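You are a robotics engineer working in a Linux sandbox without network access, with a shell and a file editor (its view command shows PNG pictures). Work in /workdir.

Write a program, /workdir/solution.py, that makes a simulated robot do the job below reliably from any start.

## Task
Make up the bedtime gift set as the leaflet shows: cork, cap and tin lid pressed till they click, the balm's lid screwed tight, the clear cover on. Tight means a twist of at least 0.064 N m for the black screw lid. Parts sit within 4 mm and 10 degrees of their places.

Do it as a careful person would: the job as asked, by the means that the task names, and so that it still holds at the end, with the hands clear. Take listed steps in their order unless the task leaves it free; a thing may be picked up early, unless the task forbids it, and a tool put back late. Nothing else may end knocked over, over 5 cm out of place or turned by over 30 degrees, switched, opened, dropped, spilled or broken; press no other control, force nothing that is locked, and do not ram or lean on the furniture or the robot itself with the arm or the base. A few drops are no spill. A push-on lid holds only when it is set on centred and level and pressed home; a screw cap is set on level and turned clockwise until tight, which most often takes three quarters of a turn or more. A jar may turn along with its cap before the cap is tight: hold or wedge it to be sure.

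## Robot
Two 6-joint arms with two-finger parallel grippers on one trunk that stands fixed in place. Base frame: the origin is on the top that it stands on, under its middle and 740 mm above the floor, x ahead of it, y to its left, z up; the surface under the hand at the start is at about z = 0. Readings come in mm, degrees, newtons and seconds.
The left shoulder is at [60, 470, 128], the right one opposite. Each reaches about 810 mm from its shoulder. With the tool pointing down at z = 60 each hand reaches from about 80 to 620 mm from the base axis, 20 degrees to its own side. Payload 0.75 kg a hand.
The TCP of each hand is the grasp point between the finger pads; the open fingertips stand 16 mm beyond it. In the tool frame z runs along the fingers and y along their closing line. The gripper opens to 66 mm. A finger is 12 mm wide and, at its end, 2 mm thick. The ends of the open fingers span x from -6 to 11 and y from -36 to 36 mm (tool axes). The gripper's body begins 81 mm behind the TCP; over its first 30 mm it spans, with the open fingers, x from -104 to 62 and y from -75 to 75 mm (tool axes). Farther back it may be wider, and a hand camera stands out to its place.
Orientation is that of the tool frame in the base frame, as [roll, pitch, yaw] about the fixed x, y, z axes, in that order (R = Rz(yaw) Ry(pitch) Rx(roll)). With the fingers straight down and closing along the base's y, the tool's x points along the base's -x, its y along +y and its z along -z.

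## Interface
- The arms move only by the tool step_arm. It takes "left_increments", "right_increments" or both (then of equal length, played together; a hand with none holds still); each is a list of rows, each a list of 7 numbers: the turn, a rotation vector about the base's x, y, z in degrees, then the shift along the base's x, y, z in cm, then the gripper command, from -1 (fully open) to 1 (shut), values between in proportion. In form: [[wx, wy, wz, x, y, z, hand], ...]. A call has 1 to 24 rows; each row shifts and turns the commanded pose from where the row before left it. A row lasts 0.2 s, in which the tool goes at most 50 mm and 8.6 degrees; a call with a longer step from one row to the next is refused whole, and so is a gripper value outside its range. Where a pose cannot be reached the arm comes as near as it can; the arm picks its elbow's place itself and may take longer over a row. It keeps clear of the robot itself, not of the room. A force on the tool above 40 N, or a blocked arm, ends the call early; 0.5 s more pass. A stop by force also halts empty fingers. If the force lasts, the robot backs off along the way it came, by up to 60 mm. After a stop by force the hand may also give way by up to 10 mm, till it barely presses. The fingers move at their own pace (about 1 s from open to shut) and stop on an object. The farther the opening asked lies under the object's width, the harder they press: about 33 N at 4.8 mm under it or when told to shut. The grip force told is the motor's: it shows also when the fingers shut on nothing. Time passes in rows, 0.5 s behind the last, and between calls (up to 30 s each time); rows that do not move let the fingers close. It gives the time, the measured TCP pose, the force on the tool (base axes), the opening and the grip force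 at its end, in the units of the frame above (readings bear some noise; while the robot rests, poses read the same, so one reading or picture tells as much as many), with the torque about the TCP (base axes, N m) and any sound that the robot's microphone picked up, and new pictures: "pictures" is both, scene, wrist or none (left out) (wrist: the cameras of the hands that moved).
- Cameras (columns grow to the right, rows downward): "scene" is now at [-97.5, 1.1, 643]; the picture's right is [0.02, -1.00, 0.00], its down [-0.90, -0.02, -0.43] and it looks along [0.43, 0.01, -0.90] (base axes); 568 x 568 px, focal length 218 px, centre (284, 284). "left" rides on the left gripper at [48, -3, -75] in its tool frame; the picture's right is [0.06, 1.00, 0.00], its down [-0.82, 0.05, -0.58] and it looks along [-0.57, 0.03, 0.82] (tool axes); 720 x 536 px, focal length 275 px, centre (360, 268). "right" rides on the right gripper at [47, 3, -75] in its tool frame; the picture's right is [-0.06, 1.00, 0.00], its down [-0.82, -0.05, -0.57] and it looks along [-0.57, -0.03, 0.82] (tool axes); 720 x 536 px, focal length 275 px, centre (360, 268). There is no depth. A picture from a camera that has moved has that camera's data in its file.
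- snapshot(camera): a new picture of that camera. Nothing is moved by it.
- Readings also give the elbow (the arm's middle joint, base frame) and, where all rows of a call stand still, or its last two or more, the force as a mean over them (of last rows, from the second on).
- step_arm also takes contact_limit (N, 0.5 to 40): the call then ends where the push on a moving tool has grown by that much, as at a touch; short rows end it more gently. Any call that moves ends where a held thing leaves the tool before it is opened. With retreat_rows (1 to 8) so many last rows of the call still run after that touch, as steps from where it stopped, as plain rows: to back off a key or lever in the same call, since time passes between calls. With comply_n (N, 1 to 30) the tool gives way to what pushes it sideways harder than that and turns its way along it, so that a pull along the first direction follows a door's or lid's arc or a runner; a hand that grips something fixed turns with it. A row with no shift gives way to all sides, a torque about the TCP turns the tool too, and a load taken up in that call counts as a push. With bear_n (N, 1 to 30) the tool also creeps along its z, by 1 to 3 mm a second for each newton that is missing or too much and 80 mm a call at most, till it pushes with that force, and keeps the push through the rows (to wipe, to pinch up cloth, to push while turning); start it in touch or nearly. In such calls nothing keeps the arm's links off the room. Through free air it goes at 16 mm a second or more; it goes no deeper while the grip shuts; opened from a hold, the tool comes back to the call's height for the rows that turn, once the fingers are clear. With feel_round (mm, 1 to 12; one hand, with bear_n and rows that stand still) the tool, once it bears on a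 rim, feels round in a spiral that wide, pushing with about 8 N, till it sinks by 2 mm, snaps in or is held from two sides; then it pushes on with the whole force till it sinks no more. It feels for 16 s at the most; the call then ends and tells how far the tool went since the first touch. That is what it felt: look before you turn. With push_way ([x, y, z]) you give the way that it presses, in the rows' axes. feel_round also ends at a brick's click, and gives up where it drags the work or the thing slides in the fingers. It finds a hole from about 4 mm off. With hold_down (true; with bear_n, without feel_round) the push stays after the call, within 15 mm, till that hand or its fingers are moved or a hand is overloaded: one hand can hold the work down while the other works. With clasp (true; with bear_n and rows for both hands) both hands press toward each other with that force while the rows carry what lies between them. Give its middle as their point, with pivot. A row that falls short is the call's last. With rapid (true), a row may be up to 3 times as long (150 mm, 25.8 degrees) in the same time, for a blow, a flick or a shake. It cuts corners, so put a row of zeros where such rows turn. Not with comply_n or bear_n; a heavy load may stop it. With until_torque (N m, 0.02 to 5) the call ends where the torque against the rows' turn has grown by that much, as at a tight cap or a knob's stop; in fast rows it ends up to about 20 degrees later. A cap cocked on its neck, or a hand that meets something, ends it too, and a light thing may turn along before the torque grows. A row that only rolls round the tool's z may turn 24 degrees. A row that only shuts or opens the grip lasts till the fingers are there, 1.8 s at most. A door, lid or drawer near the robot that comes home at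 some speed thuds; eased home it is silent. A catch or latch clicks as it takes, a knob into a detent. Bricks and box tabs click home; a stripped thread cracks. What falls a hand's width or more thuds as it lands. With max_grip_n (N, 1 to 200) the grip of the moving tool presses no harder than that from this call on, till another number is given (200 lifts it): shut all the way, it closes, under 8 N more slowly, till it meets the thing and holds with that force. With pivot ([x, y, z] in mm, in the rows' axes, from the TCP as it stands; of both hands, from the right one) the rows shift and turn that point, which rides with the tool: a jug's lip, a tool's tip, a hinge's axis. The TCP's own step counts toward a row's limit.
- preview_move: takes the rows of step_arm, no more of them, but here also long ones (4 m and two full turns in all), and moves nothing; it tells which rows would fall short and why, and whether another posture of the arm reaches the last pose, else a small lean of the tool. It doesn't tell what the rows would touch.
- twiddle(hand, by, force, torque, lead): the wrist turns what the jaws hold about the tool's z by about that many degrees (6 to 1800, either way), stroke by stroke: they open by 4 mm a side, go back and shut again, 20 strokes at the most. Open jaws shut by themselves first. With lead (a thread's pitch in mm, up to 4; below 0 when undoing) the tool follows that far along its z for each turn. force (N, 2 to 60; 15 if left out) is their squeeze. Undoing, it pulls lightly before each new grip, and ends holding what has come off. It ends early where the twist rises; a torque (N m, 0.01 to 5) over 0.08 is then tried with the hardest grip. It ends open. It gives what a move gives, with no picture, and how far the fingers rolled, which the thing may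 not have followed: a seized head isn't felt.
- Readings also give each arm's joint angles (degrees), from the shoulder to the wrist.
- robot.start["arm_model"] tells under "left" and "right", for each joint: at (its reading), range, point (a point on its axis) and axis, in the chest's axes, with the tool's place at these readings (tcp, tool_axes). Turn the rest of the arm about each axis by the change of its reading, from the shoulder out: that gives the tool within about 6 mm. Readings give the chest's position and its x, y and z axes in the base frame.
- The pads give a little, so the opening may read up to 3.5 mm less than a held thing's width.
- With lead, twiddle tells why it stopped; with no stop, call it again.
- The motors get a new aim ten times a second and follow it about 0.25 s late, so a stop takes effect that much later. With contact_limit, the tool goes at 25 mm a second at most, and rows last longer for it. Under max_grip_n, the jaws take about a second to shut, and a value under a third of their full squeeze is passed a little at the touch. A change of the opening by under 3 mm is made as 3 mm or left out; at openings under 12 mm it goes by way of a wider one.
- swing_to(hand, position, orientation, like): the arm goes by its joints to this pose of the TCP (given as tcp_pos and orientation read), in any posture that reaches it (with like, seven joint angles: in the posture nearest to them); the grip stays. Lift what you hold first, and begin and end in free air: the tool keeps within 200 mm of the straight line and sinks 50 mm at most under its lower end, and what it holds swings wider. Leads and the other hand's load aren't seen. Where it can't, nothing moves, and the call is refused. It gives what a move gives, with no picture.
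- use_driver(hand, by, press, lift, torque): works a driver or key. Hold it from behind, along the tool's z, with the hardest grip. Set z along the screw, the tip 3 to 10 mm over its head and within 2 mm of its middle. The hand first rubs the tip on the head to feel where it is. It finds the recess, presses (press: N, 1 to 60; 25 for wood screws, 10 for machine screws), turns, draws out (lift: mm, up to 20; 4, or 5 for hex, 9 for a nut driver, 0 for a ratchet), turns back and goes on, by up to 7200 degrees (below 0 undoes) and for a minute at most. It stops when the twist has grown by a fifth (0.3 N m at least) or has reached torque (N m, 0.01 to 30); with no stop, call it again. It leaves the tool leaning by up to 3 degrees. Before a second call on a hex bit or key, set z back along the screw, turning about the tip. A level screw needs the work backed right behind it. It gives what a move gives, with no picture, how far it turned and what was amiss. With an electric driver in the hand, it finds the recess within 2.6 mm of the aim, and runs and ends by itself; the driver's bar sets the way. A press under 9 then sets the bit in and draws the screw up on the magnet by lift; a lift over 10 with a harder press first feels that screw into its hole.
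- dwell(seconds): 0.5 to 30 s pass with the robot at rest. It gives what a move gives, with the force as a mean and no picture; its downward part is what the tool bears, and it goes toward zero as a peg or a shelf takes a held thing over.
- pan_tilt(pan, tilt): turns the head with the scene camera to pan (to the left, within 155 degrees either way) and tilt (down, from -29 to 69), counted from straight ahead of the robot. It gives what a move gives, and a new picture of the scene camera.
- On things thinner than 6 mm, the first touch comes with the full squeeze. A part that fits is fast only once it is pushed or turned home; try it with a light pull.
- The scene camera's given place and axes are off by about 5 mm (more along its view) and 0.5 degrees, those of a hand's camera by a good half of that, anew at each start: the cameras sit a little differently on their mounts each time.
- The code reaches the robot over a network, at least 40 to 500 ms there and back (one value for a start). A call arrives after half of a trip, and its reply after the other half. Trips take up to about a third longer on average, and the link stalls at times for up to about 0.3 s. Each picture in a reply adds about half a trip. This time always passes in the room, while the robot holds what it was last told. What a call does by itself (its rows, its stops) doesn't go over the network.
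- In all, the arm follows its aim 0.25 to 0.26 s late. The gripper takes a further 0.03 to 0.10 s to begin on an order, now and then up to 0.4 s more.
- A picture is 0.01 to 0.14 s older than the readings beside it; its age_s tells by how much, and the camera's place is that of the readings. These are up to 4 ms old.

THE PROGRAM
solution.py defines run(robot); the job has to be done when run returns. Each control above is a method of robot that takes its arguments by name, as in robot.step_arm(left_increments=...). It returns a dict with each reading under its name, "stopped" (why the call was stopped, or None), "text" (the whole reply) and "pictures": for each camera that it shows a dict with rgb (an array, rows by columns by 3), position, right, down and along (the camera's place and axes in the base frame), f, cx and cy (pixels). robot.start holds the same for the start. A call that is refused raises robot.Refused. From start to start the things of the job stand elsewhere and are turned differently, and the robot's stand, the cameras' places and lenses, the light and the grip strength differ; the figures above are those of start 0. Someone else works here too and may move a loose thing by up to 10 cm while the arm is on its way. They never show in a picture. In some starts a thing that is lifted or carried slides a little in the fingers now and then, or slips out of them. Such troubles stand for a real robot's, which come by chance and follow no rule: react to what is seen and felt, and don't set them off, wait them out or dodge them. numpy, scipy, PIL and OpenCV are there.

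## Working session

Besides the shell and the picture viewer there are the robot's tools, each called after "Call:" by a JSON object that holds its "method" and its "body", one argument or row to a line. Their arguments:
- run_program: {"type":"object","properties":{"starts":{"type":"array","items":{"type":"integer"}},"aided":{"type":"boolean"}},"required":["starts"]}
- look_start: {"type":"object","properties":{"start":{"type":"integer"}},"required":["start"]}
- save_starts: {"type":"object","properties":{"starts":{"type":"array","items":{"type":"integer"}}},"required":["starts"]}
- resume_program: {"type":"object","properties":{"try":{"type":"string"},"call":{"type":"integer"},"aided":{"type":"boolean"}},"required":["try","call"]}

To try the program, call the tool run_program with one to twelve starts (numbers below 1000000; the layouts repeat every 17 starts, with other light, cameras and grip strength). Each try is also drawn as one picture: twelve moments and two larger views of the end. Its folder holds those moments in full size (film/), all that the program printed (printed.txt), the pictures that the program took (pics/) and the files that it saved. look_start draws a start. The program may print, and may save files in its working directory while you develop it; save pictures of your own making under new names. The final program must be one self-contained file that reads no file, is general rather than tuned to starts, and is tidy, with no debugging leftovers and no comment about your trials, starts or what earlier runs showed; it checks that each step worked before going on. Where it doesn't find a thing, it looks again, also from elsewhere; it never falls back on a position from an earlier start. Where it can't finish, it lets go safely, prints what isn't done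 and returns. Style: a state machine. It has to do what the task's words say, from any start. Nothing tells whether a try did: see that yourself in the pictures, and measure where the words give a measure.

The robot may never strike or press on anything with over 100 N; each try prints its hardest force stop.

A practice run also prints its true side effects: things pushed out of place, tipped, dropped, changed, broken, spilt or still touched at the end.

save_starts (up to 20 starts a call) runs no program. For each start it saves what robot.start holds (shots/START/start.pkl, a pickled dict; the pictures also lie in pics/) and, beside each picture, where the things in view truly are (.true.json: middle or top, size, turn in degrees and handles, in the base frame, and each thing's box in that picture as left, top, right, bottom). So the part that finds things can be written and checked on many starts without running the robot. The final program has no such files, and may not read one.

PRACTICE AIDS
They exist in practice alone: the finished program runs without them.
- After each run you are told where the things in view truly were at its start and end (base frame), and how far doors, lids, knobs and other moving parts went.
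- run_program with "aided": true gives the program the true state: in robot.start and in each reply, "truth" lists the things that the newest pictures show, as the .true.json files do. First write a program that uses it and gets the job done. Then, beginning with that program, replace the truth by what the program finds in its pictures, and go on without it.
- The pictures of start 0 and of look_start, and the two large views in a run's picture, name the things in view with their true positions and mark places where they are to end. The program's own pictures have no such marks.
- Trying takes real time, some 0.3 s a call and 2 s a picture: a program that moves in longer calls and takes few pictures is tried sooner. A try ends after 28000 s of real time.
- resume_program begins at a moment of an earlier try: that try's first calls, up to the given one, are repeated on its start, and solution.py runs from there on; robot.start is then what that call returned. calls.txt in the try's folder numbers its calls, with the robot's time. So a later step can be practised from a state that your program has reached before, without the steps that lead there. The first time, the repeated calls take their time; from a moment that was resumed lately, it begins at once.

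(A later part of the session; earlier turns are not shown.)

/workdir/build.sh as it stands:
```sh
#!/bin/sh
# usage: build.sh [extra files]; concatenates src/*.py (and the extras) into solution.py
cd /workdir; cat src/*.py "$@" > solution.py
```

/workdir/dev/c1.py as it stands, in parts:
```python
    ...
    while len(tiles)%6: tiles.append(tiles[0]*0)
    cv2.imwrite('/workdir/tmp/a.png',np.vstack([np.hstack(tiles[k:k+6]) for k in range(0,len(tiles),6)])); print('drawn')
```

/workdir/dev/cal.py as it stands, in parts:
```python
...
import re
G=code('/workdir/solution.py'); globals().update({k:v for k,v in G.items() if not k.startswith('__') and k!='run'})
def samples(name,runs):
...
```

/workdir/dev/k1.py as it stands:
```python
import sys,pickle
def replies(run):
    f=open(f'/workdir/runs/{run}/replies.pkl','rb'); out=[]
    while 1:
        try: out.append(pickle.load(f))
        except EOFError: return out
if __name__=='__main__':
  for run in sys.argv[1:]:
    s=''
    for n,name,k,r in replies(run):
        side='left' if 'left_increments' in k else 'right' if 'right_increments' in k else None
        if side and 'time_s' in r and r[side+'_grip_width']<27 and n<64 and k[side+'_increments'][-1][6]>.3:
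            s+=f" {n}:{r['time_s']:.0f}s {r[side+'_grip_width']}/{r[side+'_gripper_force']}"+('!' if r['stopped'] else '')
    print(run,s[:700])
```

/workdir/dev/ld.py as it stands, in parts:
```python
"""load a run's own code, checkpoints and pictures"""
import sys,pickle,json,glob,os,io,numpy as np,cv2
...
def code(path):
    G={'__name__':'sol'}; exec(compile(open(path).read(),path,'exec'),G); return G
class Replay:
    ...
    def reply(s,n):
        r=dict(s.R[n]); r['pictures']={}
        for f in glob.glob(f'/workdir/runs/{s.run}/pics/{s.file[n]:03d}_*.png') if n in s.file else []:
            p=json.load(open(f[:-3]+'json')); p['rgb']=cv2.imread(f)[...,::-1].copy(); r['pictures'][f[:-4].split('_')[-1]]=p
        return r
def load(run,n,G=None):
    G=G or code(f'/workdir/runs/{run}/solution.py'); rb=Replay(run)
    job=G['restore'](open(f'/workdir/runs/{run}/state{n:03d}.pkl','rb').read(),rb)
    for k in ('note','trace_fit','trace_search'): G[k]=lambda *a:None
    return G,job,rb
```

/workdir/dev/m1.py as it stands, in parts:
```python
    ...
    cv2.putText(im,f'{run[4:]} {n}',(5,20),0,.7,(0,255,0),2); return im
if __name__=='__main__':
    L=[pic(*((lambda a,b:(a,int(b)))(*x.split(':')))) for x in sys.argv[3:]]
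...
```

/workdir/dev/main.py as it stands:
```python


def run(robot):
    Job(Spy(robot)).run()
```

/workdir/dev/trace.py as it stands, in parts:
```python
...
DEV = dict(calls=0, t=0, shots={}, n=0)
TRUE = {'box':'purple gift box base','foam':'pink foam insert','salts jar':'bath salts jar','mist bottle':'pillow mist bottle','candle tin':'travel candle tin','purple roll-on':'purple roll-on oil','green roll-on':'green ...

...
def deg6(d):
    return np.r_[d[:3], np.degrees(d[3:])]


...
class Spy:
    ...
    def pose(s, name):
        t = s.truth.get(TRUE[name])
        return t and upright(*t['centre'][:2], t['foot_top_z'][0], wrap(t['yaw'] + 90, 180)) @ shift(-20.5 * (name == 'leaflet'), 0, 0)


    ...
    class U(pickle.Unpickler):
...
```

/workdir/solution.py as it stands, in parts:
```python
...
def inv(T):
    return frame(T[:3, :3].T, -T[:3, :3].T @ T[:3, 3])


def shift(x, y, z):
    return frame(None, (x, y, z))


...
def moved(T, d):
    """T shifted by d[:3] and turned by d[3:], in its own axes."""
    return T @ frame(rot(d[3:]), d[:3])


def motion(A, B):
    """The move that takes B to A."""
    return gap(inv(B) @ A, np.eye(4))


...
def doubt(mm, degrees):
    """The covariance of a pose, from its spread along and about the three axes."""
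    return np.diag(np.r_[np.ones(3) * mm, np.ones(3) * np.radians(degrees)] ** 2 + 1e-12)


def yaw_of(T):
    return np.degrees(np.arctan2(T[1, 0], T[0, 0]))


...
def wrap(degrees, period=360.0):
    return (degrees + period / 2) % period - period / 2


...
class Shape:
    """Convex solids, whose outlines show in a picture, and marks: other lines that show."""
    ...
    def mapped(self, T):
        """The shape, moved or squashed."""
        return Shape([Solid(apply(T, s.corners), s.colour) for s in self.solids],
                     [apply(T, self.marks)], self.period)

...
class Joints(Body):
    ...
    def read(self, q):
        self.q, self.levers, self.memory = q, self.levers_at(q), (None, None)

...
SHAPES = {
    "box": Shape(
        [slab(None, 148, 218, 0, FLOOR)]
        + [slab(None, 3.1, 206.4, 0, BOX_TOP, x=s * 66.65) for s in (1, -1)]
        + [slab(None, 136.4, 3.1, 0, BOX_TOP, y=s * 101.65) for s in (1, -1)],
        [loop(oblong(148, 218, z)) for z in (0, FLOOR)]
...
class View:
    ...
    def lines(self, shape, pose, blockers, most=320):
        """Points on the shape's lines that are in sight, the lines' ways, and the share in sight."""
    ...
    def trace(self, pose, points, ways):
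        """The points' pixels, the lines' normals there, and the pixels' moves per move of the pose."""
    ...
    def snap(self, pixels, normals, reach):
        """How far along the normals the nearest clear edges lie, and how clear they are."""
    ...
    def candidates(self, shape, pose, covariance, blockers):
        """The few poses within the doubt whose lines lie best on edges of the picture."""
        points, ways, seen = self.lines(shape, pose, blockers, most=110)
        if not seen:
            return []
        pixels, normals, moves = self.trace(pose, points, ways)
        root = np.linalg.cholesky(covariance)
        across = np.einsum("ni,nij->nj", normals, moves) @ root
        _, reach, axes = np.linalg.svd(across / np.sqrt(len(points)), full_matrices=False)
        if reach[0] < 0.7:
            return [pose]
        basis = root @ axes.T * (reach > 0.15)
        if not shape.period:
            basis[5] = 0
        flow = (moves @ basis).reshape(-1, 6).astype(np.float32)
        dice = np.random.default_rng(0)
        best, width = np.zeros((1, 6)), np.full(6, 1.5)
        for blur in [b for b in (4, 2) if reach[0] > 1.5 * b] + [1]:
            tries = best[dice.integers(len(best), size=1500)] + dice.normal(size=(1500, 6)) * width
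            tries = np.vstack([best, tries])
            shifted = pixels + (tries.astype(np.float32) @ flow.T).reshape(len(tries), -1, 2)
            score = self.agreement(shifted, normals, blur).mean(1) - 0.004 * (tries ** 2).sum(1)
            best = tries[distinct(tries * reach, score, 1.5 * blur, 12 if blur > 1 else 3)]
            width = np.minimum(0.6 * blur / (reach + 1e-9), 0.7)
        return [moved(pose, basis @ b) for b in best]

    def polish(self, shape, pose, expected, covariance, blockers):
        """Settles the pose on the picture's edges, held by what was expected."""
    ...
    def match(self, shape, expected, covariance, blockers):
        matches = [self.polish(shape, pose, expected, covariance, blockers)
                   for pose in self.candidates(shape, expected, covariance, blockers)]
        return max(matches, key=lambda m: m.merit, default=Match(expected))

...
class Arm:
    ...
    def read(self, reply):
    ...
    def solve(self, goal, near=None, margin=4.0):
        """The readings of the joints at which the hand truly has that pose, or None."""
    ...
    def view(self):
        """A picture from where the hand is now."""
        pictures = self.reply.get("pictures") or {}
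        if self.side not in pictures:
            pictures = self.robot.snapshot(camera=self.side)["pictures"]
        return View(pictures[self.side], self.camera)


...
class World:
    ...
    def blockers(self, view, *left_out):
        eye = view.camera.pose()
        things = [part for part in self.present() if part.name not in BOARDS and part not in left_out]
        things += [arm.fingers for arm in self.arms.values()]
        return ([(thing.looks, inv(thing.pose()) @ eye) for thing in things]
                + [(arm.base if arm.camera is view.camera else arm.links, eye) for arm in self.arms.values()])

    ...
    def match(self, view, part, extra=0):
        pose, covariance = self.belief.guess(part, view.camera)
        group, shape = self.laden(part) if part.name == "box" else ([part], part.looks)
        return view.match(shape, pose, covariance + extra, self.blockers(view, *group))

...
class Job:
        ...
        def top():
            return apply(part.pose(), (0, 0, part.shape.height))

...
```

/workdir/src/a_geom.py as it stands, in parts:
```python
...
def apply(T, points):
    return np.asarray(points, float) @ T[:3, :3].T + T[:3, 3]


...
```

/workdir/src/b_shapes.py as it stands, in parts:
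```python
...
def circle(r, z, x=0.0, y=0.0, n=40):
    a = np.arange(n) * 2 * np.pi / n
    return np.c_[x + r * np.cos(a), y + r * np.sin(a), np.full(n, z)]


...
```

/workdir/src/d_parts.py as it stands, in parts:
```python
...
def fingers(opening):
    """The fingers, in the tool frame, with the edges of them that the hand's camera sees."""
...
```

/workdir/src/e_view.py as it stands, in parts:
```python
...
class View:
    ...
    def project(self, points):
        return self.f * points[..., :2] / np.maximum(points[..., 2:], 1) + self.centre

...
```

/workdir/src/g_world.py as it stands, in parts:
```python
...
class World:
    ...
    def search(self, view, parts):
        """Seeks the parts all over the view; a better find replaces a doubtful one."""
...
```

```bash
cd /workdir; ./build.sh dev/trace.py dev/main.py; cat > dev/f1.py <<'E'
from ld import *
G=code('/workdir/solution.py'); globals().update({k:v for k,v in G.items() if not k.startswith('__') and k!='run'})
foam=SHAPES['foam']; top=Shape(foam.solids,[foam.marks[(foam.marks[:,:,2]>19).all(1)]],360)
def squashed(s,a,g=31.5):
    M=np.eye(4); M[1,1]=s; M[0,1]=a
    return top.mapped(shift(0,g,0)@M@shift(0,-g,0))
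def affine(v,pose,s,bl,a0=0):
    cov=doubt(3,3); best=None
    for a in a0+np.arange(-.16,.17,.04):
      for ds in (-.04,0,.04):
        m=v.match(squashed(s+ds,a),pose,cov,bl)
        if best is None or m.merit>best[0].merit: best=m,s+ds,a
    m,s,a=best; P=m.pose
    for reach in (4,3,2,2,1.5,1.5):
        pts,ways,seen=v.lines(squashed(s,a),P,bl); px,n,mv=v.trace(P,pts,ways); off,cl=v.snap(px,n,reach)
        A=np.einsum('ni,nij->nj',n,mv); y=(pts[:,1]-31.5)/s; A=np.c_[A,A[:,1]*y,A[:,0]*y]; st=np.zeros(8)
        for _ in range(4):
            w=cl/(1+((off-A@st)/(.25*reach))**2); H=A.T@(A*w[:,None])+np.diag([.01]*3+[10]*5); st=np.linalg.solve(H,A.T@(w*off))
        P=moved(P,st[:6]); s+=st[6]; a+=st[7]
    m=v.polish(squashed(s,a),P,P,cov,bl)
    return m,s,a,np.sqrt(np.diag(np.linalg.inv(H)))*.3*np.sqrt(len(pts)/40)
if __name__=='__main__':
  for run in sys.argv[1:]:
    L=open(f'/workdir/runs/{run}/log.txt').read().split('\n'); st=[(int(l.split()[0]),l.split()[3]) for l in L if ' STATE ' in l]
    n0=[n for n,s in st if s=='carry'][0]; n1=[n for n,s in st if s in('release','recover') and n>n0][0]
    _,job,rb=load(run,n0,G); part=job.part; arm=job.arm; print('==',run)
    for n in sorted(rb.file):
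        if not n0<=n<=min(n1,n0+24): continue
        r=rb.reply(n)
        if 'time_s' in r: arm.read(r)
        else: arm.read({**rb.R[n-1],'pictures':r['pictures']})
        v=arm.view(); bl=job.world.blockers(v,part,job.world.parts['box']); exp=inv(v.camera.pose())@part.pose()
        m,s,a,sd=affine(v,exp,(arm.width+.8)/26,bl)
        T={t['name']:t for t in (r if 'time_s' in r else rb.R[n-1]).get('truth') or []}; f=T.get('pink foam insert'); b=T.get('purple gift box base')
        W=v.camera.pose()@m.pose; box=job.world.parts['box'].pose()
        M=np.array([[1,a],[0,s]]); U,_,Vt=np.linalg.svd(M); pol=np.degrees(np.arctan2((U@Vt)[1,0],(U@Vt)[0,0])); lng=-np.degrees(np.arctan2(a,s))
        y0=wrap(yaw_of(W)-yaw_of(box),180)
        print(n,f'w{arm.width:.1f} sup{m.support:.2f} s{s:.3f} a{a:.3f} sd{np.degrees(sd[5]):.2f},{np.degrees(sd[7]):.2f}','inhand',deg6(motion(m.pose,exp)).round(1),f'| to box0: short {y0:.1f} polar {y0+pol:.1f} long {y0+lng:.1f} | true z{f["centre"][2]:.0f} yaw {f["yaw"]:.0f} box {b["yaw"]:.0f}',flush=True)
E
cd dev; time python3 f1.py 014_start1 014_start8 014_start0 2>&1 | sed -E 's/ +/ /g'
```

```text
== 014_start1
21 w23.4 sup0.78 s0.954 a0.027 sd0.08,0.09 inhand [ 2.2 -0.1 -4.5 0.4 -3.9 -0. ] | to box0: short 12.4 polar 11.6 long 10.8 | true z48 yaw -96 box -108
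22 w18.7 sup0.75 s0.760 a-0.030 sd0.06,0.06 inhand [ 0.9 0.7 -3.8 -0.3 -3.7 -1.8] | to box0: short -1.5 polar -0.5 long 0.7 | true z69 yaw -108 box -108
24 w15.6 sup0.84 s0.639 a-0.035 sd0.06,0.05 inhand [ 0.7 1. -3.8 -0.4 -3.7 -2.2] | to box0: short -2.3 polar -1.0 long 0.9 | true z44 yaw -109 box -108
27 w15.2 sup0.66 s0.592 a0.090 sd0.06,0.07 inhand [ 0.4 -2.8 2.1 -0.2 0.9 4.2] | to box0: short 4.7 polar 1.5 long -3.9 | true z16 yaw -106 box -110
== 014_start8
17 w24.1 sup0.78 s0.962 a0.012 sd0.13,0.13 inhand [ 1.5 4.2 -0.6 -0.7 -1.4 -0.4] | to box0: short -29.0 polar -29.4 long -29.8 | true z46 yaw -101 box -72
18 w20.0 sup0.82 s0.793 a0.024 sd0.08,0.07 inhand [ 1. 3.7 1.4 -1.6 -0.6 0.2] | to box0: short 0.2 polar -0.5 long -1.5 | true z74 yaw -72 box -72
20 w16.8 sup0.82 s0.682 a-0.037 sd0.06,0.05 inhand [ 0.5 5. -0.1 -1.5 -0.8 -1.9] | to box0: short -1.7 polar -0.4 long 1.4 | true z47 yaw -72 box -72
21 w16.2 sup0.83 s0.661 a-0.034 sd0.06,0.05 inhand [ 0.6 4.9 -0.1 -1.4 -0.9 -1.8] | to box0: short -2.1 polar -0.9 long 0.9 | true z48 yaw -73 box -72
26 w18.8 sup0.63 s0.701 a0.103 sd0.12,0.11 inhand [-1.8 3.3 7.5 0.6 5.6 1.5] | to box0: short 2.9 polar -0.6 long -5.5 | true z17 yaw -69 box -74
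27 w18.8 sup0.63 s0.703 a0.096 sd0.12,0.12 inhand [-1.6 3.4 7.7 0.2 5.6 1.3] | to box0: short 2.0 polar -1.2 long -5.8 | true z17 yaw -70 box -75
== 014_start0
16 w20.9 sup0.80 s0.844 a0.060 sd0.10,0.09 inhand [ 0. -2.1 0.2 -0.8 -2. -1.1] | to box0: short -26.7 polar -28.5 long -30.7 | true z49 yaw -110 box -82
17 w16.5 sup0.79 s0.673 a0.023 sd0.07,0.06 inhand [-1.1 -1.6 1.4 -1.5 -1.4 -2.1] | to box0: short -2.4 polar -3.2 long -4.3 | true z82 yaw -85 box -82
19 w15.4 sup0.73 s0.619 a0.052 sd0.08,0.06 inhand [-1.7 -2.5 3.6 -1.5 -0.8 -0.6] | to box0: short -0.1 polar -1.9 long -4.8 | true z46 yaw -84 box -82
20 w15.4 sup0.76 s0.627 a0.054 sd0.07,0.06 inhand [-0.7 -2.4 2.3 -1.4 -1.2 -0.5] | to box0: short -0.9 polar -2.8 long -5.8 | true z49 yaw -85 box -82
26 w15.4 sup0.82 s0.660 a0.162 sd0.07,0.05 inhand [ 2.1 -3.8 0.3 -0.3 -0.7 2.2] | to box0: short 2.3 polar -3.3 long -11.5 | true z44 yaw -85 box -82
28 w15.4 sup0.76 s0.643 a0.118 sd0.07,0.06 inhand [ 0.7 -3.3 1.9 -0.5 -0.5 1.4] | to box0: short 1.5 polar -2.6 long -8.9 | true z44 yaw -85 box -82
30 w15.1 sup0.68 s0.610 a0.080 sd0.09,0.07 inhand [-2. -2.8 4.3 -0.6 0.1 0.1] | to box0: short 0.1 polar -2.7 long -7.3 | true z45 yaw -85 box -82
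38 w15.1 sup0.79 s0.642 a0.105 sd0.07,0.05 inhand [ 0.8 -3.2 1. -0.2 -1. 1. ] | to box0: short 0.8 polar -2.8 long -8.5 | true z49 yaw -85 box -82
40 w14.8 sup0.69 s0.607 a0.085 sd0.09,0.07 inhand [-1.7 -3. 4.2 -0.7 0. 0.5] | to box0: short 0.7 polar -2.4 long -7.3 | true z50 yaw -84 box -82
real	0m38.492s
user	1m14.224s
sys	0m0.274s
```

```bash
cd /workdir/dev; cat > f2.py <<'E'
from f1 import *
ims=[]
for x in sys.argv[1:]:
    run,n0,n=x.split(':'); n=int(n)
    _,job,rb=load(run,int(n0),G); part=job.part; arm=job.arm; arm.read(rb.reply(n))
    v=arm.view(); bl=job.world.blockers(v,part,job.world.parts['box']); exp=inv(v.camera.pose())@part.pose()
    if n<int(n0): exp=inv(v.camera.pose())@job.home
    m,s,a,sd=affine(v,exp,min(1,(arm.width+.8)/26),bl)
    im=cv2.resize((255*(v.rgb/255.)**.7).astype(np.uint8)[...,::-1],None,fx=2,fy=2,interpolation=cv2.INTER_CUBIC)
    fp=inv(v.camera.pose())@arm.fingers.pose()
    for sh,P,c,b in ((squashed(s,0),exp,(0,0,255),bl),(squashed(s,a),m.pose,(0,255,0),bl),(arm.fingers.looks,fp,(255,255,0),[])):
        for u in v.project(apply(P,v.lines(sh,P,b)[0]))*2+.5: cv2.circle(im,tuple(np.int32(u*16)),20,c,-1,cv2.LINE_AA,4)
    ims.append(im[:700]); print(x,s,a,deg6(motion(m.pose,exp)))
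cv2.imwrite('/tmp/a.png',np.vstack(ims))
E
python3 f2.py 014_start8:17:14 014_start8:17:17
```

```text
014_start8:17:14 0.9992877143447229 -0.007931816340170294 [-0.17  0.33 -0.08 -0.07 -0.24 -0.44]
014_start8:17:17 0.9624441163396437 0.012438475179782566 [ 1.5   4.2  -0.58 -0.68 -1.37 -0.4 ]
```

View /tmp/a.png

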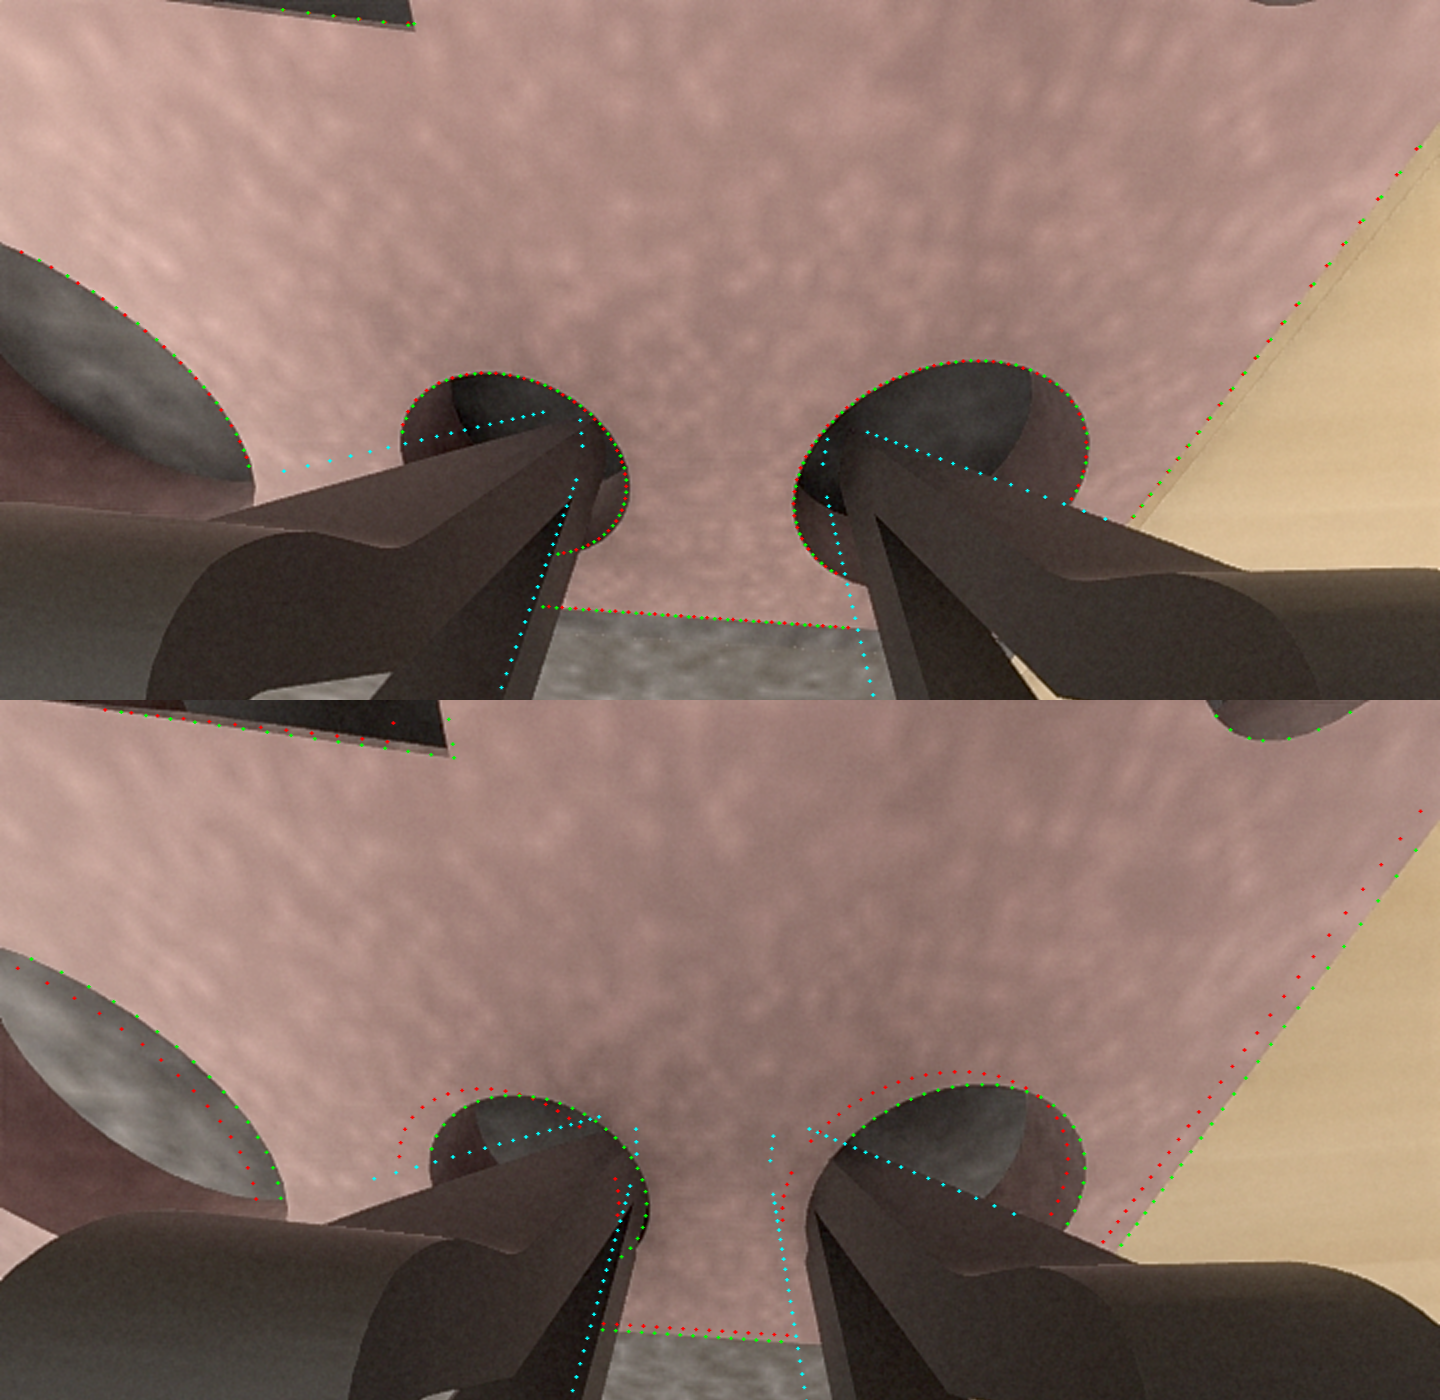

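```bash
cd /workdir/dev; grep -h "fit fingers" ../runs/014_*/log.txt | sed -E 's/ +/ /g'; cat > f3.py <<'E'
from ld import *
G=code('/workdir/solution.py'); globals().update({k:v for k,v in G.items() if not k.startswith('__') and k!='run'})
for d in sorted(glob.glob('/workdir/runs/014_*')):
    run=d.split('/')[-1]; print('==',run)
    ns=sorted(int(f[-7:-4]) for f in glob.glob(d+'/state*.pkl'))
    for n in ns[:3]+ns[5:20:4]:
        _,job,rb=load(run,n,G)
        if n not in rb.file or 'time_s' not in rb.R[n]: continue
        r=rb.reply(n)
        for side in r['pictures']:
            arm=job.world.arms[side]; arm.read(r); v=arm.view(); exp=inv(v.camera.pose())@arm.fingers.pose()
            m=v.match(fingers(arm.width),exp,doubt(3,.4),[]); m0=v.match(fingers(arm.width),exp,doubt(.2,.1),[])
            print(n,side,arm.width,f's{m.support:.2f} s0 {m0.support:.2f}',deg6(motion(m.pose,exp)).round(1),'fing',deg6(motion(arm.fingers.value,np.eye(4))).round(1)[:3])
E
python3 f3.py | sed -E 's/ +/ /g'
```

```text
== 014_start0
12 left 66.1 s0.95 s0 0.36 [ 0.3 -2.2 -0.4 -0. -0.1 0.1] fing [ 0. 0. 0.]
16 left 20.9 s0.73 s0 0.33 [ 0.6 -2.6 -1.8 0.1 -0.2 0.2] fing [ 0. 0. 0.]
118 left 35.4 s0.81 s0 0.75 [ 0.4 -0.9 -1.4 0.2 -0. 0.1] fing [ 0. 0. 0.]
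138 right 30.7 s0.84 s0 0.37 [-1.6 -0.1 -1.1 -0.5 0. -0.1] fing [ 0. 0. 0.]
171 right 50.2 s0.87 s0 0.55 [-1.5 -0. -0.6 -0.4 0.1 0.1] fing [ 0. 0. 0.]
300 right 33.9 s0.95 s0 0.94 [-0.9 0. -0.3 -0.2 -0. 0.1] fing [ 0. 0. 0.]
327 right 26.7 s0.80 s0 0.71 [-0.4 0.2 -1.6 -0.3 -0. -0.1] fing [ 0. 0. 0.]
== 014_start1
12 left 65.9 s0.94 s0 0.73 [-0.8 -1.1 1.9 0.1 -0. 0.3] fing [ 0. 0. 0.]
21 left 23.4 s0.83 s0 0.56 [-0.7 -0.6 -2.3 0. -0.3 0.4] fing [ 0. 0. 0.]
29 left 35.1 s0.90 s0 0.49 [-1.6 -0.3 -1.7 -0.1 -0.4 0.3] fing [ 0. 0. 0.]
46 right 30.8 s0.78 s0 0.70 [-0.4 0.1 -1.8 -0.1 -0. -0.2] fing [ 0. 0. 0.]
73 right 51.1 s0.92 s0 0.87 [-0.4 -0.1 -1.2 -0. -0. -0. ] fing [ 0. 0. 0.]
158 right 42.1 s0.93 s0 0.89 [-0.3 -0. -1.3 -0. -0.1 -0.1] fing [ 0. 0. 0.]
195 right 26.9 s0.76 s0 0.65 [-0.1 0. -1.9 -0. -0.1 -0.2] fing [ 0. 0. 0.]
== 014_start13
12 left 66.1 s0.94 s0 0.50 [-2.1 1.9 3.1 0.4 0.2 0. ] fing [ 0. 0. 0.]
17 left 22.0 s0.72 s0 0.69 [-1. 1.1 0.7 0.3 -0.2 0.2] fing [ 0. 0. 0.]
45 left 35.3 s0.89 s0 0.86 [-0.5 0.8 0.7 0.3 -0.1 0.2] fing [ 0. 0. 0.]
64 right 30.8 s0.73 s0 0.62 [-0.2 0.3 -1.7 -0.3 -0.2 -0.4] fing [ 0. 0. 0.]
88 right 50.8 s0.90 s0 0.87 [-0.3 0. -0.7 -0.3 -0.2 -0.4] fing [ 0. 0. 0.]
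116 right 42.0 s0.95 s0 0.84 [-0.1 -0. -1.6 -0.1 -0.1 -0.4] fing [ 0. 0. 0.]
174 right 26.9 s0.78 s0 0.66 [-0.1 -0. -1.6 -0.2 -0.1 -0.5] fing [ 0. 0. 0.]
== 014_start2
12 left 65.9 s0.96 s0 0.86 [ 0.1 -0.1 -2.1 0. -0. -0. ] fing [ 0. 0. 0.]
16 left 21.3 s0.72 s0 0.71 [-0. -0.6 -0.7 0.2 -0. 0.2] fing [ 0. 0. 0.]
58 right 35.4 s0.87 s0 0.69 [ 0.6 -0.5 -1.8 -0.1 -0.1 -0.2] fing [ 0. 0. 0.]
75 right 30.8 s0.78 s0 0.58 [ 1.2 -0.3 -2.5 -0.2 -0. -0.3] fing [ 0. 0. 0.]
102 right 50.8 s0.83 s0 0.55 [ 1.2 -0.1 -1.9 -0.1 -0. 0. ] fing [ 0. 0. 0.]
142 right 42.1 s0.97 s0 0.66 [ 1.3 -0.1 -2.5 -0. 0. -0.1] fing [ 0. 0. 0.]
176 right 27.0 s0.77 s0 0.59 [ 0.8 -0.1 -2.2 -0.1 0.1 -0.2] fing [ 0. 0. 0.]
== 014_start5
12 left 66.0 s0.97 s0 0.06 [-5.6 8.5 6.2 0.5 0.4 0.2] fing [ 0. 0. 0.]
89 right 34.8 s0.86 s0 0.42 [-0.1 -2.9 -4.9 -0.1 0. -0.2] fing [ 0. 0. 0.]
93 right 40.8 s0.81 s0 0.66 [ 0.2 -1. -3.8 -0.1 0.1 -0.3] fing [ 0. 0. 0.]
115 right 40.8 s0.92 s0 0.61 [ 0.1 -0.5 -3.1 -0.1 0.1 -0.3] fing [ 0. 0. 0.]
141 right 61.5 s0.94 s0 0.73 [ 0.2 -0.4 -2.7 -0. 0.1 -0.3] fing [ 0. 0. 0.]
180 right 41.5 s0.91 s0 0.61 [ 0.2 -0.4 -2.6 -0.1 0.1 -0.3] fing [ 0. 0. 0.]
214 right 26.8 s0.79 s0 0.61 [ 0.7 -0.2 -3.3 -0.1 0.1 -0.4] fing [ 0. 0. 0.]
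== 014_start8
12 left 66.1 s0.97 s0 0.07 [-2.5 5.9 -2.1 0.4 0.1 -0.1] fing [ 0. 0. 0.]
17 left 24.1 s0.72 s0 0.19 [-1.2 3.8 0.2 0.3 0. 0.1] fing [ 0. 0. 0.]
29 left 35.1 s0.85 s0 0.43 [-1.2 3.1 1.1 0.2 0. -0. ] fing [ 0. 0. 0.]
55 right 30.7 s0.78 s0 0.47 [-1.1 -0. -3.2 -0.1 -0.2 -0.5] fing [ 0. 0. 0.]
82 right 51.0 s0.90 s0 0.52 [-1.4 -0.1 -2.3 0. -0.1 -0.1] fing [ 0. 0. 0.]
131 right 33.9 s0.96 s0 0.59 [-1.1 -0.2 -2.7 -0.1 -0.1 -0.4] fing [ 0. 0. 0.]
180 right 52.5 s0.98 s0 0.57 [-1.2 -0.2 -2.6 -0. -0. -0.2] fing [ 0. 0. 0.]
```

```bash
cd /workdir/dev; ls ../runs/014_start1 | grep -v '^v[0-9]\|^state'; python3 - <<'E'
from k1 import replies
R={n:r for n,_,_,r in replies('014_start1')}
print(R[250]['text'][700:2500])
for n in range(244,257):
    T={t['name']:t for t in R[n].get('truth') or []}
    print(n,T.get('black screw lid'),T.get('square balm jar',{}).get('yaw'))
E
cat ../runs/014_start1/printed.txt | tail -5; sed -n '245,256p' ../runs/014_start1/calls.txt | cut -c1-200; python3 - <<'E'
import json
print([t for t in json.load(open('/workdir/shots/0/pics/000_right.true.json')) if 'screw' in str(t) or 'balm' in str(t)][:3])
E
```

```text
calls.txt
film
film.png
log.txt
pics
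printed.txt
replies.pkl
solution.py
 tilt: [-0.1, 60.0]
stops so far: 1, the hardest at 40 N
stopped: the force on the tool changed by as much as was asked; the commanded pose is now the measured one
fingers rolled: 161.0
strokes: 3
244 {'name': 'black screw lid', 'centre': [263.0, 31.0, 64.0], 'size': [34.0, 34.0, 13.0], 'yaw': 161.0, 'tilt': 4, 'foot_top_z': [56.0, 71.0]} -110.0
245 {'name': 'black screw lid', 'centre': [264.0, 31.0, 64.0], 'size': [34.0, 34.0, 13.0], 'yaw': 161.0, 'tilt': 4, 'foot_top_z': [56.0, 72.0]} -110.0
246 {'name': 'black screw lid', 'centre': [263.0, 31.0, 57.0], 'size': [34.0, 34.0, 13.0], 'yaw': 161.0, 'tilt': 4, 'foot_top_z': [49.0, 65.0]} -110.0
247 {'name': 'black screw lid', 'centre': [263.0, 30.0, 54.0], 'size': [34.0, 34.0, 13.0], 'yaw': 162.0, 'tilt': 4, 'foot_top_z': [46.0, 62.0]} -110.0
248 {'name': 'black screw lid', 'centre': [264.0, 30.0, 54.0], 'size': [34.0, 34.0, 13.0], 'yaw': 162.0, 'tilt': 3, 'foot_top_z': [46.0, 62.0]} -110.0
249 {'name': 'black screw lid', 'centre': [264.0, 31.0, 54.0], 'size': [34.0, 34.0, 13.0], 'yaw': 163.0, 'tilt': 3, 'foot_top_z': [46.0, 61.0]} -110.0
250 {'name': 'black screw lid', 'centre': [264.0, 33.0, 52.0], 'size': [34.0, 34.0, 13.0], 'yaw': 2.0, 'tilt': 0, 'foot_top_z': [45.0, 58.0]} -110.0
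251 {'name': 'black screw lid', 'centre': [264.0, 33.0, 52.0], 'size': [34.0, 34.0, 13.0], 'yaw': 2.0, 'tilt': 0, 'foot_top_z': [45.0, 58.0]} -110.0
252 {'name': 'black screw lid', 'centre': [264.0, 33.0, 52.0], 'size': [34.0, 34.0, 13.0], 'yaw': 2.0, 'tilt': 0, 'foot_top_z': [45.0, 58.0]} -110.0
253 {'name': 'black screw lid', 'centre': [264.0, 33.0, 52.0], 'size': [34.0, 34.0, 13.0], 'yaw': 2.0, 'tilt': 0, 'foot_top_z': [45.0, 58.0]} -110.0
254 {'name': 'black screw lid', 'centre': [264.0, 33.0, 52.0], 'size': [34.0, 34.0, 13.0], 'yaw': 2.0, 'tilt': 0, 'foot_top_z': [45.0, 58.0]} -110.0
255 {'name': 'black screw lid', 'centre': [264.0, 33.0, 52.0], 'size': [34.0, 34.0, 13.0], 'yaw': 2.0, 'tilt': 0, 'foot_top_z': [45.0, 58.0]} -110.0
256 {'name': 'black screw lid', 'centre': [264.0, 33.0, 52.0], 'size': [34.0, 34.0, 13.0], 'yaw': 2.0, 'tilt': 0, 'foot_top_z': [45.0, 58.0]} -110.0
insert: the spray cap does not go into its place
inspect: the green roll-on does not sit in its place
The gift set is made up.
245 619.9 s step_arm
246 622.2 s step_arm
247 624.0 s step_arm
248 625.1 s step_arm
249 626.2 s step_arm
250 669.0 s twiddle
251 673.2 s twiddle
252 675.4 s twiddle
253 677.3 s step_arm
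254 682.4 s step_arm
255 683.5 s swing_to
256 683.6 s snapshot
[]
```

```bash
cd /workdir/dev; cat > s3.py <<'E'
import sys,glob,re,numpy as np
from k1 import replies
TRUE = {'foam':'pink foam insert','salts jar':'bath salts jar','mist bottle':'pillow mist bottle','candle tin':'travel candle tin','purple roll-on':'purple roll-on oil','green roll-on':'green roll-on oil','balm jar':'square balm jar','tea caddy':'teal tea caddy','cork':'cork stopper','spray cap':'white spray cap','tin lid':'copper tin lid','screw lid':'black screw lid','cover':'clear gift cover'}
out={}
for d in sorted(glob.glob(f'/workdir/runs/{sys.argv[1]}_*')):
    run=d.split('/')[-1]; R={n:r for n,_,_,r in replies(run)}; L=open(d+'/log.txt').read().split('\n'); p=None
    def tr(n):
        return next((t for t in R[n].get('truth') or [] if t['name']==TRUE[p]),{})
    for l in L:
        if ' STATE ' in l: p=' '.join(l.split()[4:])
        if 'in hand vs plan' in l:
            n=int(l.split()[0]); v=np.array(re.search(r'\[(.*?)\]',l).group(1).split(),float)
            out.setdefault(p,[]).append(f"{run[9:]}: xyz {v[0]:.1f} {v[1]:.1f} {v[2]:.1f} r {v[3]:.1f} {v[4]:.1f} true tilt lift {tr(n).get('tilt')} hover {tr(n+3).get('tilt') if n+3 in R else ''}")
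for p,v in out.items():
    print(p); [print('   ',x) for x in v[:7]]
E
python3 s3.py 014
```

```text
foam
    0: xyz 0.7 -0.0 0.6 r -0.0 -0.2 true tilt lift 1 hover 1
    0: xyz 0.9 0.0 2.0 r -0.0 0.5 true tilt lift 1 hover 0
    1: xyz -0.7 0.0 0.1 r -0.0 0.4 true tilt lift 4 hover 4
    13: xyz 0.6 0.0 0.4 r -0.0 -0.1 true tilt lift 1 hover 1
    2: xyz 1.6 0.0 1.3 r 0.0 0.1 true tilt lift 1 hover 2
    2: xyz 0.8 0.0 -0.2 r 0.0 0.1 true tilt lift 1 hover 1
    5: xyz 1.6 0.0 -0.9 r 0.0 0.9 true tilt lift 1 hover 1
salts jar
    0: xyz -0.1 -0.0 0.6 r -0.1 0.2 true tilt lift 0 hover 0
    1: xyz 1.8 -0.2 0.1 r 0.1 -0.0 true tilt lift 1 hover 0
    13: xyz 0.3 -0.4 0.1 r 0.1 -0.1 true tilt lift 0 hover 0
    2: xyz -0.5 0.3 0.3 r 0.3 -0.2 true tilt lift 1 hover 0
    5: xyz 0.0 1.0 -0.5 r 0.2 -0.3 true tilt lift 0 hover 0
    8: xyz -0.3 -0.2 0.7 r -0.2 0.2 true tilt lift 0 hover 0
mist bottle
    0: xyz -0.7 -0.1 -2.5 r 0.1 -0.1 true tilt lift 0 hover 0
    1: xyz -1.3 -0.2 -1.1 r 0.2 -0.2 true tilt lift 0 hover 0
    13: xyz -0.1 -0.6 0.7 r -1.5 0.8 true tilt lift 1 hover 1
    2: xyz -0.4 0.1 -0.6 r 0.1 -0.7 true tilt lift 1 hover 0
    5: xyz -0.0 0.5 -1.9 r 0.3 -0.1 true tilt lift 1 hover 0
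    8: xyz -0.9 -0.1 1.0 r 0.6 -0.2 true tilt lift 0 hover 0
candle tin
    0: xyz -0.4 -0.0 0.8 r -0.4 -0.1 true tilt lift 0 hover 0
    1: xyz 1.1 -0.0 1.0 r 0.2 -0.2 true tilt lift 0 hover 1
    13: xyz 0.7 -0.2 -0.4 r 0.1 -0.3 true tilt lift 1 hover 0
    2: xyz 0.3 0.1 1.0 r 0.5 -0.3 true tilt lift 1 hover 0
    5: xyz 0.0 0.4 1.0 r 0.2 -0.3 true tilt lift 1 hover 0
    8: xyz 1.3 -0.1 1.8 r -0.3 0.1 true tilt lift 1 hover 0
tin lid
    0: xyz 2.1 0.6 1.4 r 1.4 -3.7 true tilt lift 0 hover 1
    1: xyz 1.5 0.4 1.0 r 0.5 -0.2 true tilt lift 0 hover 1
    13: xyz 0.4 -0.0 0.2 r -0.2 0.1 true tilt lift 0 hover 1
    2: xyz 0.5 0.4 -0.3 r 0.4 -1.2 true tilt lift 0 hover 2
    5: xyz 0.2 0.4 1.3 r -0.4 0.3 true tilt lift 0 hover 1
    8: xyz -0.8 0.2 1.2 r 0.0 -0.2 true tilt lift 0 hover 1
spray cap
    0: xyz 1.0 -0.0 1.7 r -0.0 0.5 true tilt lift 0 hover 1
    0: xyz -0.4 -0.2 4.1 r -0.8 -4.2 true tilt lift 0 hover 1
    1: xyz 2.0 0.3 0.3 r 0.7 -1.2 true tilt lift 1 hover 2
    13: xyz 0.4 0.1 -0.1 r -0.1 -0.8 true tilt lift 1 hover 0
    2: xyz 2.7 0.8 -1.1 r 1.3 -4.0 true tilt lift 0 hover 10
    5: xyz 0.9 0.4 1.4 r -0.1 0.4 true tilt lift 0 hover 11
    8: xyz 2.6 0.8 -1.0 r 1.5 -3.9 true tilt lift 1 hover 5
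cork
    0: xyz 0.7 -1.1 0.8 r -3.7 -4.9 true tilt lift 0 hover 6
    1: xyz -0.9 -0.8 0.6 r -1.5 0.1 true tilt lift 1 hover 2
    13: xyz -0.1 0.7 -0.5 r 1.8 1.0 true tilt lift 0 hover 4
    2: xyz -0.5 0.2 0.8 r -0.2 0.2 true tilt lift 0 hover 1
    5: xyz 2.3 0.4 1.2 r 0.2 0.1 true tilt lift 0 hover 13
    8: xyz 0.2 0.2 0.1 r -0.0 0.9 true tilt lift 1 hover 4
tea caddy
    0: xyz 1.4 0.1 -1.6 r 0.7 0.3 true tilt lift 0 hover 2
    1: xyz 2.4 0.4 -0.6 r 0.7 -1.9 true tilt lift 0 hover 2
    13: xyz 2.5 0.3 -2.2 r -0.9 4.5 true tilt lift 0 hover 5
    13: xyz -1.0 -0.5 5.1 r 1.8 5.3 true tilt lift 1 hover 1
    2: xyz 2.7 0.4 0.9 r -0.5 7.2 true tilt lift 1 hover 7
    2: xyz -1.0 -0.6 5.7 r -1.4 1.6 true tilt lift 1 hover 2
    5: xyz 0.2 0.5 -3.1 r 0.5 4.4 true tilt lift 0 hover 4
balm jar
    1: xyz 1.0 -0.1 -0.8 r 0.0 0.2 true tilt lift 0 hover 0
screw lid
    1: xyz 1.1 -0.9 1.2 r -3.1 -0.4 true tilt lift 0 hover 3
green roll-on
    1: xyz -0.2 -0.2 1.0 r -0.7 1.4 true tilt lift 0 hover 1
    1: xyz -3.0 0.9 6.7 r 1.7 2.0 true tilt lift 1 hover 1
purple roll-on
    1: xyz 2.0 -0.1 0.0 r -0.8 -1.4 true tilt lift 1 hover 1
cover
    1: xyz -0.5 0.2 0.5 r 0.7 0.5 true tilt lift 0 hover 1
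```

```bash
cd /workdir; for s in 0 1 2 5 8 13; do echo == $s; grep -E "STATE press| touch | press [0-9]|snap|force on the tool passed" runs/014_start$s/log.txt | sed -E 's/ +/ /g; s/\[ /[/g; s/ \]/]/g; s/\(\[[^]]*\], [-0-9.]*, /(/; s/\{.stopped.*passed its limit.*heard/STOP heard/' | cut -c1-120 | head -24; done
```

```text
== 0
180 456 STATE press tin lid
183 464 touch [-0.01 -1.07 2.56] [-3.7, -3.1, 10.9]
184 465 press 8 [-0.02 -1.39 2.06] [1.5, 2.6, 19.0] (1, [46.0, 59.0])
185 467 !! step_arm {'heard': 'snap'}
185 467 press 14 [0.24 -2.09 1.17] [6.5, 9.2, 36.6] (1, [46.0, 58.0])
274 675 STATE press spray cap
277 683 touch [0.04 -0.41 -0.95] [-3.6, -3.7, 5.4]
278 685 press 8 [-0.14 -0.79 -1.44] [9.6, 12.3, 28.9] (0, [76.0, 101.0])
279 686 !! step_arm STOP heard': 'snap', 'stopped in row 4 (right hand)': 'the force on the tool passed its limit at 40 
314 767 STATE press cork
317 774 touch [-0.3 -0.48 0.74] [1.0, 2.4, 7.1]
318 776 !! step_arm {'heard': 'snap'}
318 776 press 8 [-0.27 -1.17 -0.56] [-4.6, -5.8, 16.8] (1, [62.0, 83.0])
== 1
 84 250 STATE press tin lid
 87 257 touch [0.05 -0.86 1.78] [-7.8, -12.8, 3.2]
 88 259 !! step_arm {'heard': 'snap'}
 88 259 press 8 [0.52 -1.57 0.38] [-2.6, -1.9, 17.9] (1, [46.0, 59.0])
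151 391 STATE press spray cap
154 398 touch [-1.14 0.15 -1.07] [-8.1, -14.8, -0.1]
155 399 !! step_arm {'heard': 'snap'}
155 399 press 8 [-2.66 -1.23 -2.99] [-3.5, -7.7, 19.3] (3, [74.0, 101.0])
178 459 STATE press cork
181 467 touch [0.15 1.04 2.21] [-7.4, -15.1, 2.3]
182 468 press 8 [-1.09 -0.55 0.57] [7.3, 12.8, 25.0] (3, [62.0, 85.0])
183 470 !! step_arm STOP heard': 'snap', 'stopped in row 4 (right hand)': 'the force on the tool passed its limit at 40 
== 2
110 304 !! step_arm {'heard': 'snap'}
135 363 STATE press spray cap
138 371 touch [-0.16 1.19 -1.72] [-5.3, -6.9, 4.4]
139 373 !! step_arm {'heard': 'snap'}
139 373 press 8 [0.14 1.95 -2.8] [9.3, 11.3, 30.7] (1, [75.0, 100.0])
162 425 STATE press cork
166 434 touch [0.61 -0.3 -0.96] [4.9, 7.8, 10.9]
167 435 !! step_arm {'heard': 'snap'}
167 435 press 8 [0.48 -1.5 -2.01] [10.5, 15.7, 28.6] (0, [62.0, 83.0])
== 5
 18 86 !! step_arm {'stopped': 'stopped in row 2 (left hand): the force on the tool passed its limit at 40 N (the readin
 18 86 TROUBLE grasp the left arm stopped: stopped in row 2 (left hand): the force on the tool passed its limit at 40 N 
141 357 STATE press tin lid
144 364 touch [0.12 -1.31 0.82] [-6.9, -8.3, 5.9]
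145 366 !! step_arm {'heard': 'snap'}
145 366 press 8 [-0.34 -1.19 -0.57] [7.7, 9.1, 25.1] (0, [46.0, 58.0])
172 421 STATE press spray cap
175 428 touch [-0.43 0.72 -3.17] [-4.9, -5.7, 2.9]
176 429 press 8 [-0.39 0.14 -3.97] [1.2, 3.8, 22.6] (0, [76.0, 101.0])
177 431 !! step_arm {'heard': 'snap'}
177 431 press 14 [-0.62 -0.12 -4.75] [2.4, 4.3, 36.1] (0, [75.0, 100.0])
202 489 STATE press cork
206 498 touch [-0.65 0.11 -1.07] [-1.0, -2.1, 7.5]
207 499 !! step_arm {'heard': 'snap'}
207 499 press 8 [-0.88 -0.55 -2.35] [7.9, 16.6, 26.8] (0, [62.0, 83.0])
== 8
 91 289 STATE press tin lid
 94 297 touch [-0.6 0.7 2.23] [-7.1, -8.1, 7.4]
 95 299 press 8 [0. -0.13 1.53] [1.7, 4.9, 22.9] (2, [46.0, 60.0])
 96 301 !! step_arm STOP heard': 'snap', 'stopped in row 4 (right hand)': 'the force on the tool passed its limit at 40 
131 385 STATE press spray cap
134 394 touch [-0.8 0.04 -1.45] [-2.0, -4.5, 5.1]
135 396 !! step_arm {'heard': 'snap'}
135 396 press 8 [-1.11 -0.73 -3.02] [4.9, 11.2, 27.0] (1, [75.0, 100.0])
173 490 STATE press cork
176 498 touch [0.69 -0.09 -1.3] [-1.4, -2.3, 4.0]
177 500 !! step_arm {'heard': 'snap'}
177 500 press 8 [0.3 -0.19 -2.6] [-2.1, -4.7, 18.1] (0, [62.0, 83.0])
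== 13
 95 258 !! step_arm {'heard': 'snap'}
108 291 STATE press spray cap
112 299 touch [1.19 1.99 0.44] [-2.4, -4.5, 7.4]
113 301 !! step_arm {'heard': 'snap'}
113 301 press 8 [1.52 0.93 -0.91] [6.4, 16.2, 29.3] (1, [75.0, 100.0])
161 405 STATE press cork
165 413 touch [0.66 0.67 2.73] [-6.1, -18.7, -1.2]
166 414 !! step_arm {'heard': 'snap'}
166 414 press 8 [0.23 -0.2 1.18] [5.0, 12.2, 22.6] (1, [62.0, 84.0])
```

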